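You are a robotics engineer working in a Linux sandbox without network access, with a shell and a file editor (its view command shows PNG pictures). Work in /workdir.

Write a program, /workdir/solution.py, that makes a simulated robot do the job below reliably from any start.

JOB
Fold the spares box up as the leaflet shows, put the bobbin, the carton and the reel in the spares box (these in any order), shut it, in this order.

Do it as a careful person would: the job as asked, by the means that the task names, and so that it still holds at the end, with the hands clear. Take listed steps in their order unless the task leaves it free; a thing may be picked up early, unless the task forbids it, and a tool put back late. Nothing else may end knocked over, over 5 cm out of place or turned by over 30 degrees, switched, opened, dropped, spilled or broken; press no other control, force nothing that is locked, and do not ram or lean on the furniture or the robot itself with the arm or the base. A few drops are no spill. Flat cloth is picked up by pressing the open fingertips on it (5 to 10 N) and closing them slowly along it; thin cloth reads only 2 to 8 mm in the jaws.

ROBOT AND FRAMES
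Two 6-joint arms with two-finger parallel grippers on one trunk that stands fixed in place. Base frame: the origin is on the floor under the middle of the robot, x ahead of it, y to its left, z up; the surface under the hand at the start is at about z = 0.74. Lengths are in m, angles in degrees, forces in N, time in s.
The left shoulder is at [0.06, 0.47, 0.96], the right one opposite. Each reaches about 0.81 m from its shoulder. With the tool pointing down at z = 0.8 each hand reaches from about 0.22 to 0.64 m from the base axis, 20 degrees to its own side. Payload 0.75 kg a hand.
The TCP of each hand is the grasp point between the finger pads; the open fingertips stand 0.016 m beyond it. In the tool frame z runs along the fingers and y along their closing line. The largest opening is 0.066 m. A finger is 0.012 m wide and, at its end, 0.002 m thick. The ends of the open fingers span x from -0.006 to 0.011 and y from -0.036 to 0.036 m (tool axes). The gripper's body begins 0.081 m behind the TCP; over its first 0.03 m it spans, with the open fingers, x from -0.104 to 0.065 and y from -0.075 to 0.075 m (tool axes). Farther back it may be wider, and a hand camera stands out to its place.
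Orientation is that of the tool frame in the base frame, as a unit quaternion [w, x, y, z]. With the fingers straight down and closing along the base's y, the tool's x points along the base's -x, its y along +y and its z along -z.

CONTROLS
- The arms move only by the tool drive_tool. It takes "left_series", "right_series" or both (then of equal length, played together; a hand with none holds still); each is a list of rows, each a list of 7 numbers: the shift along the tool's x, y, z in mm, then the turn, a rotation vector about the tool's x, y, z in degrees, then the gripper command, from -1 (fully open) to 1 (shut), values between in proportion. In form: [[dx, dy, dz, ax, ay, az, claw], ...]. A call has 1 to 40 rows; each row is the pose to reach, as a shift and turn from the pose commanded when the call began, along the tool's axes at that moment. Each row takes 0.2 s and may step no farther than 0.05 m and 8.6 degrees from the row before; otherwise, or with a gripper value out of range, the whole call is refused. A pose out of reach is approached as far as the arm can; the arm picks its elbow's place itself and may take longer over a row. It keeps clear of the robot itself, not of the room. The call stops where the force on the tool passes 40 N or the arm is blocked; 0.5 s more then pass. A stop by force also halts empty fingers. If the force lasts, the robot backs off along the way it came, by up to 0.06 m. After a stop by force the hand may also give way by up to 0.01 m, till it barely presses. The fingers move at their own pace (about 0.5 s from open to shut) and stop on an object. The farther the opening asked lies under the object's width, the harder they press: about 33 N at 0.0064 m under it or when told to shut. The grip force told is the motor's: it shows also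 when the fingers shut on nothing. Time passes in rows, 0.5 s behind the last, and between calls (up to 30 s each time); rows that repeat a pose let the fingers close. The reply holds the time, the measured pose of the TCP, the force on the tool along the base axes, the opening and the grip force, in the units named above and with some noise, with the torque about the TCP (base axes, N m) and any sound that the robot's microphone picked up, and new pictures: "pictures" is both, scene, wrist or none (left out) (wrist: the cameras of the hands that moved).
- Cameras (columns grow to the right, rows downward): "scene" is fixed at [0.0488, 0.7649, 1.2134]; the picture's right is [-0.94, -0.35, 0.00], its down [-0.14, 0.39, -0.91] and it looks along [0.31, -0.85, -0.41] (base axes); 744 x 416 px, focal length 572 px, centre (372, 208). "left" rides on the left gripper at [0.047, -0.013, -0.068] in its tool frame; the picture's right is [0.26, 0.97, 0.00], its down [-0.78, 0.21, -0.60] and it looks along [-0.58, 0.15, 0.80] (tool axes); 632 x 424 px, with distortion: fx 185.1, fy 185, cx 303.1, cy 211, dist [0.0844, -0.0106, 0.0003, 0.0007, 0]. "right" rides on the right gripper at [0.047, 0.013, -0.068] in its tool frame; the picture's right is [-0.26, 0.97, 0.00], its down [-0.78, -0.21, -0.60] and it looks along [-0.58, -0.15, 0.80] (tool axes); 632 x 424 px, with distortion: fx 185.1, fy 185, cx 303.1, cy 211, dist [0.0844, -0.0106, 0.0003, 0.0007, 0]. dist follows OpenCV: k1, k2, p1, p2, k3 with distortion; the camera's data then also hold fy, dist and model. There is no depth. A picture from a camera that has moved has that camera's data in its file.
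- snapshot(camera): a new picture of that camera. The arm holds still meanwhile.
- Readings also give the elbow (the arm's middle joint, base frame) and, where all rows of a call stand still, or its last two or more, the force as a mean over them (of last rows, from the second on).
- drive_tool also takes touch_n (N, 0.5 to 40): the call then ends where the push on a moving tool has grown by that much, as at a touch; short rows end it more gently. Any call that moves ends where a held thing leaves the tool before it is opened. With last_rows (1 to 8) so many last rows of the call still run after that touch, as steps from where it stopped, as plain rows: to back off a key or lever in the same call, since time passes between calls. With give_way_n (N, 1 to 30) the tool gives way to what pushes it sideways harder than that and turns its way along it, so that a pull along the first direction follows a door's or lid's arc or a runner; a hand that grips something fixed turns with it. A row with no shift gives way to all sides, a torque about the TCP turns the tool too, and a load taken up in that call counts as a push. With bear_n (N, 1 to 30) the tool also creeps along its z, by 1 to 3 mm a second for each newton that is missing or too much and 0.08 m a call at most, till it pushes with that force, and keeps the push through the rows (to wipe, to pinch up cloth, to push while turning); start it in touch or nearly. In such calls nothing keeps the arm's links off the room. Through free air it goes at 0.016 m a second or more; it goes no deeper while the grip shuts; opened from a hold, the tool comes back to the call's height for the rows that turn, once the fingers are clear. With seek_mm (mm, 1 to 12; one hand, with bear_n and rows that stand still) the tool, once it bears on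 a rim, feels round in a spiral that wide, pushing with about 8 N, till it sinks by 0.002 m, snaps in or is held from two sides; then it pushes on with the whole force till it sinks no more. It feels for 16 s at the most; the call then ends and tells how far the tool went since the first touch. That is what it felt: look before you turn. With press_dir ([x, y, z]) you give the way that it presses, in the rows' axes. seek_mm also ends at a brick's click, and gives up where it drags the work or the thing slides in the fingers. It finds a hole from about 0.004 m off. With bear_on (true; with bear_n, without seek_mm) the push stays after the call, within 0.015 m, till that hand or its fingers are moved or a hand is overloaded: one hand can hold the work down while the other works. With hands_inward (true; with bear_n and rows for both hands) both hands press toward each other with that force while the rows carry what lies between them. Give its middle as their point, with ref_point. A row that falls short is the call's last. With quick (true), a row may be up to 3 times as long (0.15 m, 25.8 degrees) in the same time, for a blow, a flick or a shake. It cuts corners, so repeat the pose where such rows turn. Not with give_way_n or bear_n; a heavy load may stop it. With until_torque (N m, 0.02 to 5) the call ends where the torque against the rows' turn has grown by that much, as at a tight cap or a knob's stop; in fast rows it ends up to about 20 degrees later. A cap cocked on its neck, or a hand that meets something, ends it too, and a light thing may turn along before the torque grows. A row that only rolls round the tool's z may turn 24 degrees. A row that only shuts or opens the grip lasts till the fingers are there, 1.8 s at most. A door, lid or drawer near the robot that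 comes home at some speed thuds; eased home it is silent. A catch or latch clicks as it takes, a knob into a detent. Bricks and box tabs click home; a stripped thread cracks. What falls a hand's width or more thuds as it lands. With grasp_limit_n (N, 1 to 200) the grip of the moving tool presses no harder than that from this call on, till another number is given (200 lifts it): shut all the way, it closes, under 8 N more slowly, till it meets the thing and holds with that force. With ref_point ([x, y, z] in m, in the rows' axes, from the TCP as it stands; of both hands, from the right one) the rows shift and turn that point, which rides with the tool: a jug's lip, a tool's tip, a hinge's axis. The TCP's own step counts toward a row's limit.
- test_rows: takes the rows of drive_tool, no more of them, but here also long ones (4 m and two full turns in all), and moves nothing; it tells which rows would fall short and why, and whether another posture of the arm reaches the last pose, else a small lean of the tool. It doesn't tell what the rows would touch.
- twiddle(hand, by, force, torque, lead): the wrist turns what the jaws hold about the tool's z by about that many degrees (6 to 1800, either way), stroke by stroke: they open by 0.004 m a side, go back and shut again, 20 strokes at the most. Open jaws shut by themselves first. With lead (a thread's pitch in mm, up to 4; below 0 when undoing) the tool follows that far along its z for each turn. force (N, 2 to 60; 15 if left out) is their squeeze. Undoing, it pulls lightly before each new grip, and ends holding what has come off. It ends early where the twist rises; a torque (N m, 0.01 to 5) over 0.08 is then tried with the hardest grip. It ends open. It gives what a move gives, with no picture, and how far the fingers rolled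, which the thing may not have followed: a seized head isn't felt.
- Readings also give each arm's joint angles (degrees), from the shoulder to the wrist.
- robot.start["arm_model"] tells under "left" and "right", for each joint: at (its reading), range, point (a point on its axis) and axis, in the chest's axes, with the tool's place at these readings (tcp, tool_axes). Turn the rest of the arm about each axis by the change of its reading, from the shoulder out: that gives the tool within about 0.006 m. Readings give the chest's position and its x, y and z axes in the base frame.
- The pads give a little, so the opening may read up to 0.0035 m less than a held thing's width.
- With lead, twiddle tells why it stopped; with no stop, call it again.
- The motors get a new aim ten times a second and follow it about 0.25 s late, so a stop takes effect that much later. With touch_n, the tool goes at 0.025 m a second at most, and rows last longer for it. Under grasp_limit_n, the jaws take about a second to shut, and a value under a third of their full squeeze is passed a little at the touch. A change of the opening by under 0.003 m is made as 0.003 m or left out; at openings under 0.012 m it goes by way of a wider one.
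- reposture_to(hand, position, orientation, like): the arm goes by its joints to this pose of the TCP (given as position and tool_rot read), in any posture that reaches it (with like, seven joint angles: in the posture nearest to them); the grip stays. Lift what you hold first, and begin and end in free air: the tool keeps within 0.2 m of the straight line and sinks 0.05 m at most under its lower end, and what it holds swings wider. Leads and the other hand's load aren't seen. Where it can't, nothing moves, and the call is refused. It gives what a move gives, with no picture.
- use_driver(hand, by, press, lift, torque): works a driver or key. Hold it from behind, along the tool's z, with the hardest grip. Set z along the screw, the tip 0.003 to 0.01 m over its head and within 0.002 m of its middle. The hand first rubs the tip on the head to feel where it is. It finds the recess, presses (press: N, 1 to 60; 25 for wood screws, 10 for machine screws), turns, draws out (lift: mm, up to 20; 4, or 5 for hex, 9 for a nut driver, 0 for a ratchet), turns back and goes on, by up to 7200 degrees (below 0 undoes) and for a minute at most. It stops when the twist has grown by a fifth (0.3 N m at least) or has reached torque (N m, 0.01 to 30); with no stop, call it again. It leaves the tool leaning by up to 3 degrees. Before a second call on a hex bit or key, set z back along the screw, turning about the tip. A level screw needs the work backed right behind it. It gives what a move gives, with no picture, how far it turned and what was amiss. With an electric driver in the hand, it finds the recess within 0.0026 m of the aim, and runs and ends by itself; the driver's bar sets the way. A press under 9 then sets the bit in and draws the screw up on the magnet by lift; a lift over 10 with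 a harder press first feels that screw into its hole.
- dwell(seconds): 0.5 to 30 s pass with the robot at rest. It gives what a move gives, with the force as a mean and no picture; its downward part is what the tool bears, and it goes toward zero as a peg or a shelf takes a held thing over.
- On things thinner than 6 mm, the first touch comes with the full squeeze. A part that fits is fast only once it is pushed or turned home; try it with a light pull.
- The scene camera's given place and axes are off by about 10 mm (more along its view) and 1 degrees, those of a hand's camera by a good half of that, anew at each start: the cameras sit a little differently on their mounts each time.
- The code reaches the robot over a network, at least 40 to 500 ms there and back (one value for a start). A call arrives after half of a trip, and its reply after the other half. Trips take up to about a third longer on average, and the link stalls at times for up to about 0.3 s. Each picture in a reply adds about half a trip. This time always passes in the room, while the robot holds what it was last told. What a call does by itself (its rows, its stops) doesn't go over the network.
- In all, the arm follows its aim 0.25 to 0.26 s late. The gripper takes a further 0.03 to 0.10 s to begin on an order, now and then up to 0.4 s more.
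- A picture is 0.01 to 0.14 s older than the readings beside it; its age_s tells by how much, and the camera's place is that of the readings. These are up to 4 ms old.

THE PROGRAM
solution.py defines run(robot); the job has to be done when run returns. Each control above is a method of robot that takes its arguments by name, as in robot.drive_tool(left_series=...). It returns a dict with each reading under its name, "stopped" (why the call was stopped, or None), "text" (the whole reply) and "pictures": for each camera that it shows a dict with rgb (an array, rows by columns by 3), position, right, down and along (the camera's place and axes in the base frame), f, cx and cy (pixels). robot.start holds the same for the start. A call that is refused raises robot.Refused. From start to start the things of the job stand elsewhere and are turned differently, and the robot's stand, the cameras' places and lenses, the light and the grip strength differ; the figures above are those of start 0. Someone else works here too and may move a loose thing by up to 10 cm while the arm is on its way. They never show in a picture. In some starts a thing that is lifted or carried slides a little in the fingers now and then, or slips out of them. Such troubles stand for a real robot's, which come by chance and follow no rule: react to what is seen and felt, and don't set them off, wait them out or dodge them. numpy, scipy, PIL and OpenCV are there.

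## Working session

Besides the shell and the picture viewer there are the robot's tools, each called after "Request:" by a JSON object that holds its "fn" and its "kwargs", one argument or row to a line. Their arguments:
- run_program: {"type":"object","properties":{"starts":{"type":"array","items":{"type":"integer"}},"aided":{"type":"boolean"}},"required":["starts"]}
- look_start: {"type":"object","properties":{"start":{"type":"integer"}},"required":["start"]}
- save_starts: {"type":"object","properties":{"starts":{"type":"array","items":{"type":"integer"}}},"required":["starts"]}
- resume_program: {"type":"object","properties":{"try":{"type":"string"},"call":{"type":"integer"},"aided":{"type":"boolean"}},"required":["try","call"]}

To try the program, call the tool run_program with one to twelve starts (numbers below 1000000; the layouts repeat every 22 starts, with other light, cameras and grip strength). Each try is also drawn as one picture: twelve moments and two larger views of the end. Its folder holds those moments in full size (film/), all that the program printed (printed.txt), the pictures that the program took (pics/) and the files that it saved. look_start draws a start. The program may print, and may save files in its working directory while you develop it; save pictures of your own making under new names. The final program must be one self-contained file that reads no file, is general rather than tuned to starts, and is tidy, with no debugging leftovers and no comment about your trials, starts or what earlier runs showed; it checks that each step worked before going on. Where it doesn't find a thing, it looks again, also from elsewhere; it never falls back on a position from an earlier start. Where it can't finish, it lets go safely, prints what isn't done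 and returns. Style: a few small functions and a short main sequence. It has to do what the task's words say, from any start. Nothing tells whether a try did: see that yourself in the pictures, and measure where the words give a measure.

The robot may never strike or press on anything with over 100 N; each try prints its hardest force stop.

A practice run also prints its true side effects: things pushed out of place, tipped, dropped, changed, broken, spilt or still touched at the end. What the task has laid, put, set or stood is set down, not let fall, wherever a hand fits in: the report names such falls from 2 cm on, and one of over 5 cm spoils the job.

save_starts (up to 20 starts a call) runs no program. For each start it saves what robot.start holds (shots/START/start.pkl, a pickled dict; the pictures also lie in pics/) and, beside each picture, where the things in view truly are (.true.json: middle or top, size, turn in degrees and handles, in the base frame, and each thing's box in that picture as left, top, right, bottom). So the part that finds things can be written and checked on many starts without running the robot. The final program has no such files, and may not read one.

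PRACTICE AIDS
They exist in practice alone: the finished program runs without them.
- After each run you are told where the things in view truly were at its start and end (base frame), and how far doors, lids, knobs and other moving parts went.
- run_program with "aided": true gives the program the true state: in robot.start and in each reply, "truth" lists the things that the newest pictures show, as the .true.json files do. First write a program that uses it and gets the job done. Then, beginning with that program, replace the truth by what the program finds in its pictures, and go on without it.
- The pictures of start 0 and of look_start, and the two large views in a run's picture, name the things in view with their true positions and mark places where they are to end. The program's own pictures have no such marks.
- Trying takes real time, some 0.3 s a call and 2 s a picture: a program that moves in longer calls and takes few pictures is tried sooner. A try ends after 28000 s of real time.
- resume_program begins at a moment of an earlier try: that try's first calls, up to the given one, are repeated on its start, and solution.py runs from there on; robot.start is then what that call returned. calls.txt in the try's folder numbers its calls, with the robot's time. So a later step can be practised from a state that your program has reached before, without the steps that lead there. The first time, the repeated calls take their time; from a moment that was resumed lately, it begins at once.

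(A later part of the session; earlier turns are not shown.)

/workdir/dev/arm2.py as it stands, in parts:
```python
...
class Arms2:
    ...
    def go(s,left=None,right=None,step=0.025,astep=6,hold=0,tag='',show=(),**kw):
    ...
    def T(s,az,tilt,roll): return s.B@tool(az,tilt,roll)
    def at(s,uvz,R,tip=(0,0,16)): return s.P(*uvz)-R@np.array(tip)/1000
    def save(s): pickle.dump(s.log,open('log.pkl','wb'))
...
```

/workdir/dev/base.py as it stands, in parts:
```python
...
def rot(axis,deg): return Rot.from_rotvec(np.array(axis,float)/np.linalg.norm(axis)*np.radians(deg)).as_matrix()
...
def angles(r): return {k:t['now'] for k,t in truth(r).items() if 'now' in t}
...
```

```bash
cd /workdir; ls; ls dev runs; cat mk; cat dev/base.py dev/kin.py dev/arm2.py dev/e3.py
```

```text
dev
last
mk
pics
runs
sheet.py
shots
solution.py
start0
v
dev:
arm2.py
base.py
cam4.pkl
cams.pkl
e1.py
e2.py
e3.py
fit0.py
fit1.py
fit2.py
fit3.py
fits.pkl
kin.py
rect.py

runs:
003_start12
004_start2
005_start20
006_start20
007_start20
008_start20
009_start20
010_start20
011_start20
#!/bin/bash
cd /workdir; cat "$@" > solution.py; python3 -c "import ast;ast.parse(open('solution.py').read())"
import numpy as np, cv2, json, pickle
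from scipy.spatial.transform import Rotation as Rot, Slerp
np.set_printoptions(precision=4, suppress=True, linewidth=170)
def quat(q): return Rot.from_quat([q[1],q[2],q[3],q[0]]).as_matrix()
def rot(axis,deg): return Rot.from_rotvec(np.array(axis,float)/np.linalg.norm(axis)*np.radians(deg)).as_matrix()
def rv(R): return np.degrees(Rot.from_matrix(R).as_rotvec())
X,Y,Z=np.eye(3)
DOWN=np.diag([-1.,1,-1])
class Arms:
    def __init__(s,robot):
        s.robot=robot; s.r=robot.start; s.cmd={}; s.grip={}; s.log=[]
        for h in ('left','right'):
            s.cmd[h]=s.pose(h); s.grip[h]=-1 if s.r[h+'_gripper_width']>0.06 else 1
    def pose(s,h): return np.array(s.r[h+'_position']),quat(s.r[h+'_tool_rot'])
    def rows(s,h,path,step,astep):
        p0,R0=s.cmd[h]; rows=[]; p,R=p0,R0
        for w in path:
            q=p if w[0] is None else np.array(w[0],float); S=R if len(w)<2 or w[1] is None else w[1]
            g=w[2] if len(w)>2 and w[2] is not None else s.grip[h]; s.grip[h]=g
            d=rv(R.T@S); n=max(1,int(np.ceil(max(np.linalg.norm(q-p)/step,np.linalg.norm(d)/astep))))
            for i in range(1,n+1):
                pi=p+(q-p)*i/n; Ri=R@Rot.from_rotvec(np.radians(d*i/n)).as_matrix()
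                rows.append([*(R0.T@(pi-p0)*1000),*rv(R0.T@Ri),g])
            p,R=q,S
        s.cmd[h]=(p,R)
        return rows
    def go(s,left=None,right=None,step=0.03,astep=7,hold=0,tag='',**kw):
        ser={}
        for h,path in (('left',left),('right',right)):
            if path is not None: ser[h+'_series']=s.rows(h,path,step,astep)
        n=max(len(v) for v in ser.values())+hold
        for v in ser.values(): v+= [v[-1]]*(n-len(v))
        ser={k:[[float(x) for x in r] for r in v] for k,v in ser.items()}
        s.r=s.robot.drive_tool(**ser,**kw)
        s.log.append((tag,s.r,dict(s.cmd)))
        for h in ('left','right'):
            if h+'_series' in ser:
                p,R=s.pose(h); print(f"{tag} t={s.r['time_s']} {h[0]} p={p*1000} err={(p-s.cmd[h][0])*1000} aerr={rv(R@s.cmd[h][1].T).round(1)} F={s.r[h+'_force']} w={s.r[h+'_gripper_width']}", s.r['stopped'] or '')
        if s.r['stopped']: print(s.r['text'])
        return s.r
    def snap(s,cam,tag=''):
        r=s.robot.snapshot(camera=cam); s.log.append((tag,r,dict(s.cmd))); return r
    def save(s): pickle.dump(s.log,open('log.pkl','wb'))
def truth(r): return {t['name'].replace('spares box ',''):t for t in r.get('truth',[])}
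def angles(r): return {k:t['now'] for k,t in truth(r).items() if 'now' in t}
def boxframe(r):
    b=truth(r)['spares box']; return np.array([*b['centre'][:2],0.74]),rot(Z,b['yaw']+90)
class Kin:
    """6-joint arm with a spherical wrist, from robot.start['arm_model']"""
    def __init__(s,model,chest=np.array([0,0,0.96])):
        idx=[0,1,3,4,5,6]
        s.at=np.array(model['at'])[idx]; s.lim=np.array(model['range'])[idx]
        s.pt=np.array(model['point'])[idx]+chest; ax=np.array(model['axis'])[idx]; s.ax=ax/np.linalg.norm(ax,axis=1)[:,None]
        s.p0=np.array(model['tcp'])+chest; s.R0=Rot.from_matrix(np.array(model['tool_axes']).T).as_matrix()
    def fk(s,q,full=False):
        R=np.eye(3); t=np.zeros(3); P=[];A=[]
        Rs=Rot.from_rotvec(s.ax*np.radians(q-s.at)[:,None]).as_matrix()
        for i in range(6):
            P.append(R@s.pt[i]+t); A.append(R@s.ax[i])
            t=R@(s.pt[i]-Rs[i]@s.pt[i])+t; R=R@Rs[i]
        p,Rt=R@s.p0+t,R@s.R0
        return (p,Rt,np.array(P),np.array(A)) if full else (p,Rt)
    def jac(s,q):
        p,R,P,A=s.fk(q,True); return p,R,np.vstack([np.cross(A,p-P).T,A.T])
    def ik(s,p,R,q):
        q=np.array(q,float)
        for _ in range(60):
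            pc,Rc,J=s.jac(q); e=np.r_[p-pc,0.2*np.radians(rv(R@Rc.T))]
            if np.abs(e).max()<2e-5: break
            J[3:]*=0.2; d=np.degrees(np.linalg.solve(J.T@J+1e-6*np.eye(6),J.T@e)); q+=d*min(1,15/np.abs(d).max())
        ok=np.abs(e).max()<3e-4 and np.all(q>s.lim[:,0]+3) and np.all(q<s.lim[:,1]-3) and q[2]>30
        return q,ok
    def track(s,q,p,R):
        p0,R0=s.fk(q); d=rv(R0.T@R); n=max(1,int(max(np.linalg.norm(p-p0)/0.04,np.linalg.norm(d)/12))+1); ok=True
        for i in range(1,n+1):
            q,k=s.ik(p0+(p-p0)*i/n,R0@Rot.from_rotvec(np.radians(d*i/n)).as_matrix(),q); ok&=k
        return q,ok
def joints(r,h): return np.array(r[h+'_joint angles'])[[0,1,3,4,5,6]]
def tool(az,tilt,roll=0):
    """fingers point down, leaning by tilt toward azimuth az; roll 0: camera on the upper side (toward az)"""
    return rot(Z,az)@rot(Y,-tilt)@np.diag([1.,-1,-1])@rot(Z,roll)
LAG=np.array([.2,1.0,.55,.35,.25,.35]); SAG=np.array([0,.35,0,0,.2,0])
KP=np.array([170,250,390,70,170,15.])
class Arms2:
    def __init__(s,robot,dq):
        s.robot=robot; s.r=robot.start; s.dq=dq; s.log=[]
        s.K={h:Kin(model_of(robot)[h]) for h in dq}; s.cmd={}; s.grip={}; s.aim={}; s.dir={}; s.F={h:np.zeros(3) for h in dq}
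        for h in dq:
            s.cmd[h]=s.read(h); s.grip[h]=float(np.clip(1-2*s.r[h+'_gripper_width']/.066,-1,1)); s.aim[h]=s.q(h); s.dir[h]=np.zeros(6)
    def read(s,h): return np.array(s.r[h+'_position']),quat(s.r[h+'_tool_rot'])
    def q(s,h): return s.K[h].ik(*s.read(h),joints(s.r,h))[0]+s.dq[h]
    def pose(s,h): return s.K[h].fk(s.q(h))
    def rows(s,h,path,step,astep):
        K=s.K[h]; p0,R0=s.cmd[h]; rows=[]; q=s.aim[h]; p,R=K.fk(q)
        for w in path:
            pn=p if w[0] is None else np.array(w[0],float); S=R if len(w)<2 or w[1] is None else w[1]
            g=w[2] if len(w)>2 and w[2] is not None else s.grip[h]; s.grip[h]=g
            F0=s.F[h]; F1=s.F[h]=F0 if len(w)<4 or w[3] is None else s.B@np.array(w[3],float)
            d=rv(R.T@S); n=max(1,int(np.ceil(max(np.linalg.norm(pn-p)/step,np.linalg.norm(d)/astep,np.linalg.norm(F1-F0)/5))))
            for i in range(1,n+1):
                qn,ok=K.ik(p+(pn-p)*i/n,R@Rot.from_rotvec(np.radians(d*i/n)).as_matrix(),q)
                if not ok: print('IK!',h,qn.round(0))
                s.dir[h]=np.clip(s.dir[h]+(qn-q)/0.3,-1,1); q=qn
                pi,Ri=K.fk(q-s.dq[h]+LAG*s.dir[h]-SAG+np.degrees(K.jac(q)[2][:3].T@(F0+(F1-F0)*i/n)/KP))
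                rows.append([*(R0.T@(pi-p0)*1000),*rv(R0.T@Ri),g])
            p,R=pn,S
        s.cmd[h]=(pi,Ri); s.aim[h]=q
        return rows
    def go(s,left=None,right=None,step=0.025,astep=6,hold=0,tag='',show=(),**kw):
        ser={}
        for h,path in (('left',left),('right',right)):
            if path is not None: ser[h]=s.rows(h,path,step,astep)
        n=max(len(v) for v in ser.values())+hold
        for v in ser.values(): v+= [v[-1]]*(n-len(v))
        s.r=s.robot.drive_tool(**{k+'_series':[[float(x) for x in r] for r in v] for k,v in ser.items()},**kw)
        if s.r['stopped']:
            for h in s.dq: s.cmd[h]=s.read(h); s.aim[h]=s.q(h); s.F[h]=np.zeros(3)
        s.log.append((tag,s.r,dict(s.cmd),dict(s.aim)))
        T=truth(s.r); b=T.get('spares box'); msg=f"{len(s.log)} {tag} t={s.r['time_s']}"
        for h in ser:
            p,R=s.pose(h); pa,Ra=s.K[h].fk(s.aim[h]); msg+=f" | {h[0]} p={(s.B.T@(p-s.o)*1000).round(1)} e={(s.B.T@(p-pa)*1000).round(1)} a={np.linalg.norm(rv(R@Ra.T)):.1f} F={s.r[h+'_force']} w={s.r[h+'_gripper_width']*1000:.0f}"
        if b: msg+=f" | box {(s.B.T@(b['centre']-s.o)*1000).round(0)} {b['yaw']:.0f} {b['tilt']}"
        print(msg,{short(k):round(v) for k,v in angles(s.r).items() if abs(v)>1},s.r['stopped'] or '')
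        for l in s.r['text'].split('\n'):
            if any(k in l for k in ('sound','reach','short','click')): print('   ',l)
        return s.r
    def P(s,u,v,z): return s.o+s.B@np.array([u,v,z])/1000
    def T(s,az,tilt,roll): return s.B@tool(az,tilt,roll)
    def at(s,uvz,R,tip=(0,0,16)): return s.P(*uvz)-R@np.array(tip)/1000
    def save(s): pickle.dump(s.log,open('log.pkl','wb'))
def short(k): return ''.join(w[0] for w in k.split()).upper() if k not in('lid',) else k
def model_of(robot): return robot.start['arm_model']
DQ={'right':np.array([1.06,.29,.19,-2.72,-1.47,0]),'left':np.array([-.27,-.18,.41,.55,-.1,0])}
def cs(a): return np.cos(np.radians(a)),np.sin(np.radians(a))
def run(robot):
    A=Arms2(robot,DQ); A.o=np.array([.360,.0255,.74]); A.B=rot(Z,-11+.44)
    RL=A.T(-90,35,90)
    tip=(0,-33,16)
    A.go(left=[(A.at((0,50,40),RL),RL,1),(A.at((0,50,4),RL),RL,1),(None,None,1,(0,0,-18))],hold=1)
    for tilt,f in ((25,14),(25,20)):
        RR=A.T(90,tilt,-90)
        A.go(right=[(A.at((0,-128,30),RR,tip),RR,-1,(0,0,0)),(A.at((0,-128,10),RR,tip),RR),(A.at((0,-128,0),RR,tip),RR,None,(0,0,-2))],tag='down')
        A.go(right=[(A.at((0,-121.5,0),RR,tip),RR),(None,None,None,(0,f,-2))],tag='in')
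        for a in (0,4,8,12,16,20,25,30,35,45):
            c,s=cs(a)
            A.go(right=[(A.at((0,-76.3-45*c,45*s),RR,tip),RR,None,(0,f*c,0))],tag='arc%d'%a)
        if angles(A.r)['right side']>20: break
    else: return
    A.go(right=[(A.at((0,-135,35),RR,tip),RR,None,(0,0,0))],tag='back')
    A.go(right=[(None,)],hold=5,tag='wait')
    RC=A.T(90,40,-90); t2=(0,-2,16)
    for goal in (60,90,120,150):
        A.go(right=[(A.at((0,-135,30),RC,t2),RC,1),(A.at((0,-130,0),RC,t2),RC,1)],tag='down')
        path=[(A.at((0,-112,0),RC,t2),RC)]+[(A.at((0,-76.3-36*cs(a)[0],1.5+36*cs(a)[1]),RC,t2),RC) for a in range(10,goal+1,10)]
        A.go(right=path,tag='fold%d'%goal,hold=2)
        A.go(right=[(A.at((0,-76.3-60*cs(goal)[0],70),RC,t2),RC),(A.at((0,-135,70),RC,t2),RC)],tag='back')
        A.go(right=[(None,)],hold=10,tag='wait')
    A.go(right=[(None,)],hold=39,tag='wait',pictures='wrist')
    A.save()
```

View /workdir/start0/pics/000_scene.png

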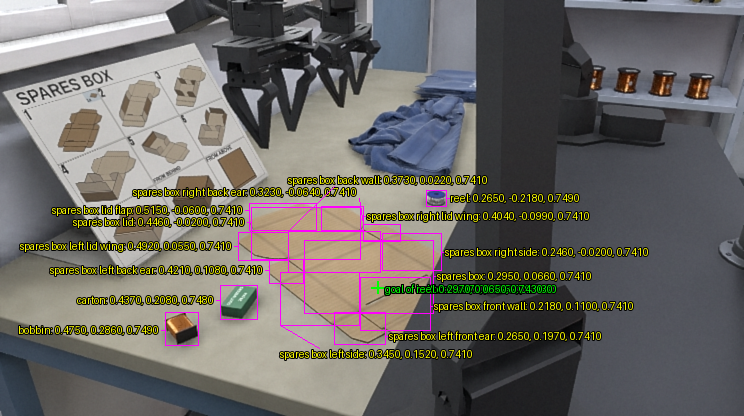

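```bash
cd /workdir; cat runs/011_start20/printed.txt | cut -c1-220; cat runs/011_start20/calls.txt | cut -c1-150; ls v; ls runs/011_start20 runs/011_start20/film
```

```text
1  t=3.8 | l p=[ 2.7 58.6 16.2] e=[ 2.7 -0.5 -0.9] a=0.2 F=[-2.6, 1.9, 18.5] w=0 | box [-1. -1.  1.] -101 0 {} 
2 down t=6.7 | r p=[  -1.6 -106.7   28.1] e=[-1.6 -1.9 -0.3] a=0.4 F=[-1.1, -3.7, 8.4] w=66 | box [-1. -1.  1.] -101 0 {} 
3 in t=8.2 | r p=[ -0.  -97.2  28.9] e=[-0.   1.2  0.4] a=0.5 F=[-5.7, -16.4, 2.7] w=66 | box [ 0. -0.  1.] -101 0 {} 
4 arc0 t=9.0 | r p=[  0.1 -96.9  28.9] e=[0.1 1.3 0.4] a=0.4 F=[-4.5, -16.0, 1.8] w=66 | box [-0.  0.  1.] -101 0 {} 
5 arc4 t=9.9 | r p=[  0.3 -96.8  28.9] e=[ 0.3  1.2 -2.6] a=0.4 F=[-2.9, -12.4, -3.9] w=66 | box [-0.  0.  1.] -101 0 {} 
6 arc8 t=10.8 | r p=[  0.3 -96.5  32.7] e=[ 0.3  1.2 -2. ] a=0.6 F=[0.5, -10.6, -4.8] w=66 | box [-0.  0.  1.] -101 0 {'RS': 5} 
7 arc12 t=11.6 | r p=[  0.7 -95.8  37.1] e=[ 0.7  1.4 -0.7] a=0.1 F=[-0.1, -9.7, -5.4] w=66 | box [-0.  0.  1.] -101 0 {'RS': 10} 
8 arc16 t=12.5 | r p=[ -3.4 -87.1  48.6] e=[-3.4  9.3  7.8] a=1.4 F=[-0.6, 0.0, -2.9] w=66 | box [-0.  0.  1.] -101 0 {} 
9 arc20 t=13.3 | r p=[ -3.2 -84.8  54.8] e=[-3.2 10.7 11. ] a=1.8 F=[0.2, 0.7, -4.4] w=66 | box [-0.  0.  1.] -101 0 {} 
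10 arc25 t=14.2 | r p=[ -4.2 -83.8  57.4] e=[-4.2 10.1  9.9] a=1.7 F=[-0.7, -1.3, -4.3] w=66 | box [-0.  0.  1.] -101 0 {} 
11 arc30 t=15.1 | r p=[ -2.9 -81.   60.2] e=[-2.9 11.1  9.3] a=1.9 F=[-1.6, -1.0, -4.0] w=66 | box [-0.  0.  1.] -101 0 {} 
12 arc35 t=15.9 | r p=[ -2.6 -80.3  61.5] e=[-2.6  9.7  7.2] a=1.8 F=[-0.6, -0.4, -4.2] w=66 | box [-0.  0.  1.] -101 0 {} 
13 arc45 t=16.8 | r p=[ -2.4 -76.9  66.4] e=[-2.4  8.   6.1] a=1.4 F=[-0.4, -0.3, -3.8] w=66 | box [-0.  0.  1.] -101 0 {} 
14 down t=18.2 | r p=[   0.5 -107.5   28.2] e=[ 0.5 -2.7 -0.2] a=0.4 F=[0.6, 0.3, 6.9] w=66 | box [-0.  0.  1.] -101 0 {} 
15 in t=20.1 | r p=[ -0.2 -96.5  28.7] e=[-0.2  1.8  0.2] a=0.3 F=[-7.2, -21.4, 2.2] w=66 | box [-0.  0.  1.] -101 0 {} 
16 arc0 t=21.0 | r p=[ -0.2 -96.1  28.8] e=[-0.2  2.   0.4] a=0.4 F=[-4.7, -17.6, 2.1] w=66 | box [-0.  1.  1.] -101 0 {} 
17 arc4 t=21.8 | r p=[  0. -96.  29.] e=[ 0.   2.1 -2.6] a=0.2 F=[-2.6, -15.5, -4.7] w=66 | box [1. 2. 1.] -101 0 {} 
18 arc8 t=22.7 | r p=[  0.1 -95.1  33.8] e=[ 0.1  2.7 -0.9] a=0.5 F=[-0.8, -17.0, -4.5] w=66 | box [1. 2. 1.] -101 0 {'RS': 6} 
19 arc12 t=23.6 | r p=[ -0.1 -94.6  36.2] e=[-0.1  2.5 -1.6] a=0.3 F=[-2.2, -16.0, -5.3] w=66 | box [1. 2. 1.] -101 0 {'RS': 9} 
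20 arc16 t=24.4 | r p=[  0.  -94.2  38.8] e=[ 0.   2.2 -2.1] a=0.2 F=[-2.0, -15.9, -5.7] w=66 | box [1. 2. 1.] -101 0 {'RS': 13} 
21 arc20 t=25.3 | r p=[  0.1 -93.4  42.3] e=[ 0.1  2.  -1.6] a=0.2 F=[-2.6, -15.7, -3.9] w=66 | box [1. 2. 1.] -101 0 {'RS': 18} 
22 arc25 t=26.1 | r p=[ -4.2 -81.5  57.8] e=[-4.2 12.5 10.3] a=2.0 F=[-0.5, 0.1, -1.9] w=66 | box [1. 2. 1.] -101 0 {'RS': 5} 
23 arc30 t=27.0 | r p=[ -3.3 -77.2  62.2] e=[-3.3 14.9 11.3] a=2.3 F=[-1.0, -1.3, -4.1] w=66 | box [1. 2. 1.] -101 0 {'RS': 5} 
24 arc35 t=27.8 | r p=[ -3.5 -76.4  64.1] e=[-3.5 13.6  9.9] a=2.1 F=[0.3, -1.1, -3.5] w=66 | box [1. 2. 1.] -101 0 {'RS': 5} 
25 arc45 t=28.7 | r p=[ -2.8 -72.4  69.1] e=[-2.8 12.5  8.8] a=1.8 F=[-0.7, 0.0, -3.8] w=66 | box [1. 2. 1.] -101 0 {'RS': 5} 
1 3.8 s drive_tool
2 6.7 s drive_tool
3 8.2 s drive_tool
4 9.0 s drive_tool
5 9.9 s drive_tool
6 10.8 s drive_tool
7 11.6 s drive_tool
8 12.5 s drive_tool
9 13.3 s drive_tool
10 14.2 s drive_tool
11 15.1 s drive_tool
12 15.9 s drive_tool
13 16.8 s drive_tool
14 18.2 s drive_tool
15 20.1 s drive_tool
16 21.0 s drive_tool
17 21.8 s drive_tool
18 22.7 s drive_tool
19 23.6 s drive_tool
20 24.4 s drive_tool
21 25.3 s drive_tool
22 26.1 s drive_tool
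23 27.0 s drive_tool
24 27.8 s drive_tool
25 28.7 s drive_tool
leaf0.png
leaf20.png
leaf7.png
s.png
s0.png
sheet0.png
sheet1.png
runs/011_start20:
calls.txt
film
film.png
pics
printed.txt
solution.py

runs/011_start20/film:
00_0s.png
01_7s.png
02_7s.png
03_12s.png
04_12s.png
05_18s.png
06_18s.png
07_24s.png
08_24s.png
09_29s.png
10_29s.png
11_29s.png
```

View /workdir/runs/011_start20/film.png

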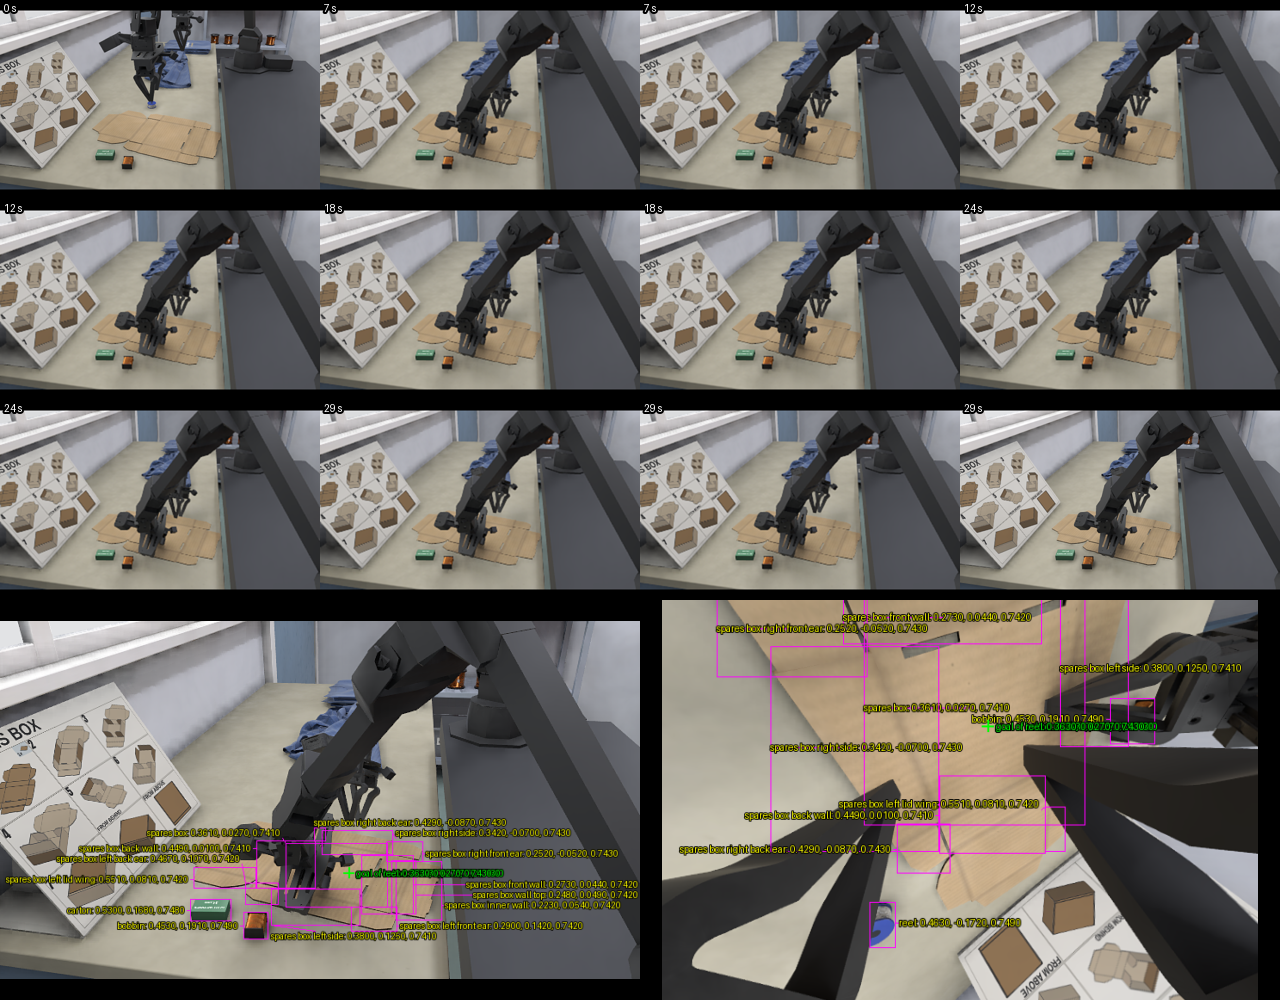

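View /workdir/v/leaf20.png

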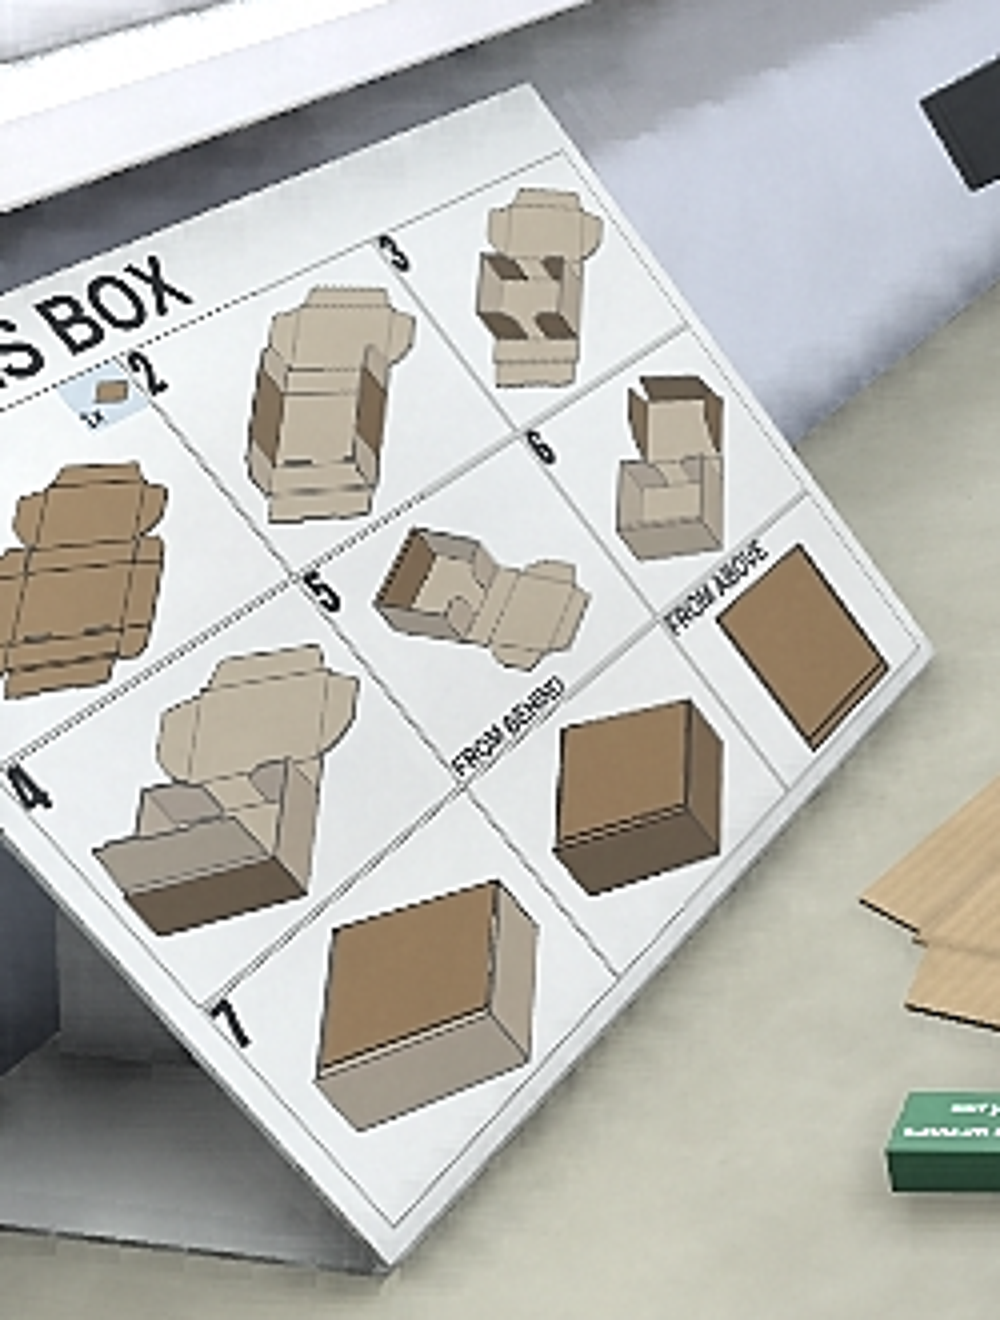

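```bash
cd /workdir; cat shots/20/pics/*right*.true.json 2>/dev/null | head -c 5000; ls shots/20 shots/20/pics
```

```text
{"time_s": 0.0, "things": [{"name": "spares box", "centre": [0.359, 0.026, 0.741], "size": [0.153, 0.133, 0.003], "yaw": -101.0, "tilt": 0, "foot_top_z": [0.74, 0.743], "box": [346, 14, 493, 141]}, {"name": "bobbin", "centre": [0.453, 0.191, 0.749], "size": [0.036, 0.028, 0.018], "yaw": -82.0, "tilt": 0, "foot_top_z": [0.74, 0.758], "box": [497, 110, 544, 142]}, {"name": "spares box inside", "top": [0.361, 0.025, 0.743], "size": [0.126, 0.096], "yaw": -101.0}, {"name": "carton", "centre": [0.53, 0.168, 0.748], "size": [0.052, 0.03, 0.017], "yaw": 8.0, "tilt": 0, "foot_top_z": [0.74, 0.757]}, {"name": "reel", "centre": [0.463, -0.172, 0.749], "size": [0.036, 0.036, 0.018], "yaw": -161.0, "tilt": 0, "foot_top_z": [0.74, 0.758], "box": [286, 171, 304, 191]}, {"name": "spares box left side", "centre": [0.378, 0.123, 0.741], "moves": "turns", "axis": [0.98, -0.19, 0.0], "pivot": [0.374, 0.101, 0.741], "now": -0.0, "shut_open": [90.0, 0.0], "box": [442, 11, 534, 133]}, {"name": "spares box left front ear", "centre": [0.288, 0.14, 0.741], "handles": [[0.264, 0.135, 0.741]], "moves": "turns", "axis": [0.19, 0.98, 0.0], "pivot": [0.316, 0.135, 0.741], "now": -0.0, "shut_open": [90.0, 0.0], "box": [493, -16, 547, 18]}, {"name": "spares box left back ear", "centre": [0.465, 0.106, 0.741], "handles": [[0.482, 0.094, 0.741]], "moves": "turns", "axis": [-0.19, -0.98, 0.0], "pivot": [0.44, 0.112, 0.741], "now": 0.0, "shut_open": [90.0, 0.0], "box": [434, 130, 471, 155]}, {"name": "spares box right side", "centre": [0.341, -0.072, 0.741], "moves": "turns", "axis": [-0.98, 0.19, 0.0], "pivot": [0.345, -0.05, 0.741], "now": -0.0, "shut_open": [90.0, 0.0], "box": [321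, 35, 359, 141]}, {"name": "spares box front wall", "centre": [0.272, 0.042, 0.741], "moves": "turns", "axis": [0.19, 0.98, 0.0], "pivot": [0.294, 0.038, 0.741], "now": -0.0, "shut_open": [90.0, 0.0], "box": [358, -13, 506, 32]}, {"name": "spares box right back ear", "centre": [0.428, -0.088, 0.741], "handles": [[0.448, -0.087, 0.741]], "moves": "turns", "axis": [-0.19, -0.98, 0.0], "pivot": [0.403, -0.084, 0.741], "now": 0.0, "shut_open": [90.0, 0.0], "box": [322, 139, 345, 168]}, {"name": "spares box back wall", "centre": [0.447, 0.009, 0.741], "moves": "turns", "axis": [-0.19, -0.98, 0.0], "pivot": [0.425, 0.013, 0.741], "now": -0.0, "shut_open": [90.0, 0.0], "box": [344, 134, 441, 165]}, {"name": "spares box right front ear", "centre": [0.251, -0.055, 0.741], "handles": [[0.23, -0.046, 0.741]], "moves": "turns", "axis": [0.19, 0.98, 0.0], "pivot": [0.279, -0.061, 0.741], "now": -0.0, "shut_open": [90.0, 0.0], "box": [325, -5, 360, 39]}, {"name": "spares box wall top", "centre": [0.246, 0.047, 0.741], "moves": "turns", "axis": [0.19, 0.98, 0.0], "pivot": [0.25, 0.046, 0.741], "now": -0.0, "shut_open": [90.0, 0.0]}, {"name": "spares box left lid wing", "centre": [0.549, 0.08, 0.741], "handles": [[0.561, 0.09, 0.741]], "moves": "turns", "axis": [0.98, -0.19, 0.0], "pivot": [0.543, 0.064, 0.741], "now": 0.0, "shut_open": [90.0, 0.0]}, {"name": "spares box inner wall", "centre": [0.221, 0.052, 0.741], "handles": [[0.207, 0.054, 0.741]], "moves": "turns", "axis": [0.19, 0.98, 0.0], "pivot": [0.243, 0.048, 0.741], "now": 0.0, "shut_open": [90.0, 0.0]}]}shots/20:
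pics
start.pkl

shots/20/pics:
000_left.json
000_left.png
000_left.true.json
000_right.json
000_right.png
000_right.true.json
000_scene.json
000_scene.png
000_scene.true.json
```

```bash
cd /workdir; cat > dev/e4.py <<'EOF'
DQ={'right':np.array([1.06,.29,.19,-2.72,-1.47,0]),'left':np.array([-.27,-.18,.41,.55,-.1,0])}
def cs(a): return np.cos(np.radians(a)),np.sin(np.radians(a))
def run(robot):
    A=Arms2(robot,DQ); A.o=np.array([.360,.0255,.74]); A.B=rot(Z,-11+.44)
    RL=A.T(-90,35,90)
    tip=(0,-33,16)
    A.go(left=[(A.at((0,50,40),RL),RL,1),(A.at((0,50,4),RL),RL,1),(None,None,1,(0,0,-18))],hold=1)
    for tilt,f in ((30,10),(30,16),(45,16)):
        RR=A.T(90,tilt,-90)
        A.go(right=[(A.at((0,-135,30),RR,tip),RR,-1,(0,0,0)),(A.at((0,-128,10),RR,tip),RR),(A.at((0,-128,0),RR,tip),RR,None,(0,0,-2))],tag='down')
        A.go(right=[(A.at((0,-121.5,0),RR,tip),RR),(None,None,None,(0,f,-2))],tag='in')
        A.go(right=[(A.at((0,-76.3-45*cs(a)[0],45*cs(a)[1]),RR,tip),RR,None,(0,ff,2)) for a,ff in ((15,f),(30,f*.7),(45,f*.4))],tag='arc')
        if angles(A.r)['right side']>20: break
    A.go(right=[(A.at((0,-135,35),RR,tip),RR,None,(0,0,0))],tag='back')
    A.go(right=[(None,)],hold=5,tag='wait')
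    if angles(A.r)['right side']<4: return
    RC=A.T(90,45,-90)
    for goal in (40,60,90,110,130):
        A.go(right=[(A.at((0,-135,30),RC,tip),RC),(A.at((0,-130,0),RC,tip),RC,None,(0,0,-1))],tag='down')
        path=[(A.at((0,-112,0),RC,tip),RC)]+[(A.at((0,-76.3-36*cs(a)[0]-1.5*cs(a)[1],1.5+36*cs(a)[1]),RC,tip),RC,None,(0,2*cs(a)[1],2*cs(a)[0])) for a in range(10,goal+1,10)]
        A.go(right=path,tag='fold%d'%goal,hold=2)
        A.go(right=[(A.at((0,-76.3-36*cs(a)[0],1.5+36*cs(a)[1]),RC,tip),RC,None,(0,0,0)) for a in range(goal-10,max(goal-50,10),-10)]+[(A.at((0,-135,30),RC,tip),RC)],tag='back')
        A.go(right=[(None,)],hold=10,tag='wait')
    A.go(right=[(None,)],hold=39,tag='wait')
    A.go(right=[(None,)],hold=39,tag='wait',pictures='wrist')
    A.save()
EOF
./mk dev/base.py dev/kin.py dev/arm2.py dev/e4.py
```

```text
(no output)
```

Request:
{"fn": "run_program", "kwargs": {
  "starts": [20],
  "aided": true
}}

```text
start 20: the program ran to its end; ended at 84 s after 34 calls; force stops 0; side effects: spares is still touched; picture: runs/012_start20/film.png
truly, at the start (base frame, m): spares box middle [0.359, 0.026, 0.741], turned -101.0 degrees; bobbin middle [0.453, 0.191, 0.749], turned -82.0 degrees; spares box inside top [0.361, 0.025, 0.743], turned -101.0 degrees; carton middle [0.53, 0.168, 0.748], turned 8.0 degrees; reel middle [0.463, -0.172, 0.749], turned -161.0 degrees; spares box left side middle [0.378, 0.123, 0.741], turned to -0.0 degrees (shut 90.0, open 0.0); spares box left front ear middle [0.288, 0.14, 0.741], turned to -0.0 degrees (shut 90.0, open 0.0); spares box left back ear middle [0.465, 0.106, 0.741], turned to 0.0 degrees (shut 90.0, open 0.0); spares box right side middle [0.341, -0.072, 0.741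], turned to -0.0 degrees (shut 90.0, open 0.0); spares box front wall middle [0.272, 0.042, 0.741], turned to -0.0 degrees (shut 90.0, open 0.0); spares box right back ear middle [0.428, -0.088, 0.741], turned to 0.0 degrees (shut 90.0, open 0.0); spares box back wall middle [0.447, 0.009, 0.741], turned to -0.0 degrees (shut 90.0, open 0.0); spares box right front ear middle [0.251, -0.055, 0.741], turned to -0.0 degrees (shut 90.0, open 0.0); spares box wall top middle [0.246, 0.047, 0.741], turned to -0.0 degrees (shut 90.0, open 0.0); spares box left lid wing middle [0.549, 0.08, 0.741], turned to 0.0 degrees (shut 90.0, open 0.0); spares box inner wall middle [0.221, 0.052, 0.741], turned to 0.0 degrees (shut 90.0, open 0.0)
truly, at the end (base frame, m): spares box middle [0.361, 0.025, 0.741], turned -101.0 degrees; bobbin middle [0.453, 0.191, 0.749], turned -82.0 degrees; spares box inside top [0.363, 0.025, 0.743], turned -101.0 degrees; carton middle [0.53, 0.168, 0.748], turned 8.0 degrees; reel middle [0.463, -0.172, 0.749], turned -161.0 degrees; spares box left side middle [0.379, 0.123, 0.742], turned to 0.5 degrees (shut 90.0, open 0.0); spares box right side middle [0.346, -0.059, 0.762], turned to 66.8 degrees (shut 90.0, open 0.0); spares box left back ear middle [0.466, 0.107, 0.742], turned to 0.1 degrees (shut 90.0, open 0.0); spares box left front ear middle [0.289, 0.14, 0.742], turned to 0.0 degrees (shut 90.0, open 0.0); spares box back wall middle [0.449, 0.009, 0.741], turned to 0.1 degrees (shut 90.0, open 0.0); spares box right back ear middle [0.433, -0.075, 0.762], turned to 0.0 degrees (shut 90.0, open 0.0); spares box right front ear middle [0.255, -0.042, 0.762], turned to 0.0 degrees (shut 90.0, open 0.0); spares box front wall middle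 [0.273, 0.042, 0.742], turned to 0.0 degrees (shut 90.0, open 0.0); spares box wall top middle [0.248, 0.046, 0.742], turned to -0.0 degrees (shut 90.0, open 0.0); spares box inner wall middle [0.223, 0.051, 0.742], turned to -0.0 degrees (shut 90.0, open 0.0); spares box left lid wing middle [0.551, 0.081, 0.742], turned to 0.0 degrees (shut 90.0, open 0.0)
truly, parts that move: spares box left side turns from 90 (shut) to 0 (open) degrees: -0 at the start, -0 to 0.6 on the way, 0.5 at the end; spares box left front ear turns from 90 (shut) to 0 (open) degrees: -0 at the start, -0 to -0 on the way, 0 at the end; spares box left back ear turns from 90 (shut) to 0 (open) degrees: 0 at the start, 0 to 0.1 on the way, 0.1 at the end; spares box right side turns from 90 (shut) to 0 (open) degrees: -0 at the start, -0 to 131.1 on the way, 66.8 at the end; spares box front wall turns from 90 (shut) to 0 (open) degrees: -0 at the start, -0 to -0 on the way, 0 at the end; spares box right back ear turns from 90 (shut) to 0 (open) degrees: 0 at the start, 0 to 0.1 on the way, 0 at the end; spares box back wall turns from 90 (shut) to 0 (open) degrees: -0 at the start, -0 to 0.1 on the way, 0.1 at the end; spares box right front ear turns from 90 (shut) to 0 (open) degrees: -0 at the start, -0 to -0 on the way, 0 at the end
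3.8] w=66 | box [1. 1. 1.] -101 0 {'RS': 18} 
16 wait t=29.2 | r p=[   0.2 -123.9   65.3] e=[ 0.2 -0.9  0.7] a=0.4 F=[2.4, 3.3, -3.7] w=66 | box [1. 1. 1.] -101 0 {'RS': 18} 
17 down t=30.6 | r p=[   1.  -119.6   36.9] e=[ 1.  -1.6  2.3] a=0.2 F=[-2.6, -2.8, 3.9] w=66 | box [1. 1. 1.] -101 0 {'RS': 18} 
18 fold60 t=33.1 | r p=[ -0.7 -85.   64.8] e=[-0.7 -1.5 -2.5] a=0.6 F=[-2.0, -4.6, -6.0] w=66 | box [1. 1. 1.] -101 0 {'RS': 58} 
19 back t=35.0 | r p=[   0.8 -123.2   64.1] e=[ 0.8 -0.3 -0.5] a=0.2 F=[2.7, 4.1, -4.4] w=66 | box [1. 1. 1.] -101 0 {'RS': 27} 
20 wait t=37.8 | r p=[   1.  -124.3   64.7] e=[ 1.  -1.3  0.1] a=0.2 F=[2.6, 3.4, -3.8] w=66 | box [1. 1. 1.] -101 0 {'RS': 27} 
21 down t=39.1 | r p=[   1.9 -117.7   36. ] e=[1.9 0.3 1.4] a=0.1 F=[-3.2, -3.0, 3.4] w=66 | box [1. 1. 1.] -101 0 {'RS': 27} 
22 fold90 t=42.1 | r p=[  0.8 -64.9  72.2] e=[0.8 0.9 0.1] a=0.6 F=[-4.9, -7.1, 2.6] w=66 | box [1. 1. 1.] -101 0 {'RS': 91} 
23 back t=44.1 | r p=[   0.3 -123.1   64.9] e=[ 0.3 -0.1  0.3] a=0.4 F=[4.0, 4.6, -3.4] w=66 | box [1. 1. 1.] -101 0 {'RS': 45} 
24 wait t=47.0 | r p=[   0.2 -123.6   65.1] e=[ 0.2 -0.6  0.4] a=0.5 F=[3.2, 3.8, -3.1] w=66 | box [1. 1. 1.] -101 0 {'RS': 45} 
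25 down t=48.2 | r p=[   1.8 -116.    35.8] e=[1.8 1.9 1.2] a=0.2 F=[-2.3, -2.3, 2.6] w=66 | box [1. 1. 1.] -101 0 {'RS': 45} 
26 fold110 t=51.7 | r p=[  0.  -53.7  70. ] e=[ 0.  -0.3 -0. ] a=0.3 F=[-4.0, -7.4, 3.3] w=66 | box [1. 1. 1.] -101 0 {'RS': 110} 
27 back t=53.6 | r p=[   1.4 -123.9   63.8] e=[ 1.4 -0.9 -0.8] a=0.3 F=[3.7, 4.1, -4.3] w=66 | box [1. 1. 1.] -101 0 {'RS': 55} 
28 wait t=56.4 | r p=[   0.9 -124.7   64.1] e=[ 0.9 -1.8 -0.5] a=0.3 F=[3.2, 3.0, -3.2] w=66 | box [1. 1. 1.] -101 0 {'RS': 55} 
29 down t=57.7 | r p=[   1.1 -117.8   35.5] e=[1.1 0.2 0.9] a=0.3 F=[-2.7, -2.7, 2.7] w=66 | box [1. 1. 1.] -101 0 {'RS': 55} 
30 fold130 t=61.6 | r p=[  1.5 -41.4  63.4] e=[ 1.5  0.9 -0.4] a=0.3 F=[-3.1, -6.0, 2.7] w=66 | box [1. 1. 1.] -101 0 {'RS': 131} 
31 back t=63.6 | r p=[   0.5 -123.1   65.3] e=[ 0.5 -0.1  0.6] a=0.4 F=[3.2, 3.7, -3.8] w=66 | box [1. 1. 1.] -101 0 {'RS': 67} 
32 wait t=66.5 | r p=[   0.3 -123.9   65.8] e=[ 0.3 -0.9  1.1] a=0.3 F=[2.9, 2.9, -4.2] w=66 | box [1. 1. 1.] -101 0 {'RS': 67} 
33 wait t=75.1 | r p=[   0.4 -123.9   67. ] e=[ 0.4 -0.9  2.3] a=0.2 F=[2.7, 2.5, -2.5] w=66 | box [ 1. -0.  1.] -101 0 {'RS': 67} 
34 wait t=83.8 | r p=[   0.6 -123.7   68.1] e=[ 0.6 -0.7  3.4] a=0.3 F=[0.7, 0.9, -2.0] w=66 | box [ 1. -0.  1.] -101 0 {'RS': 67}
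```

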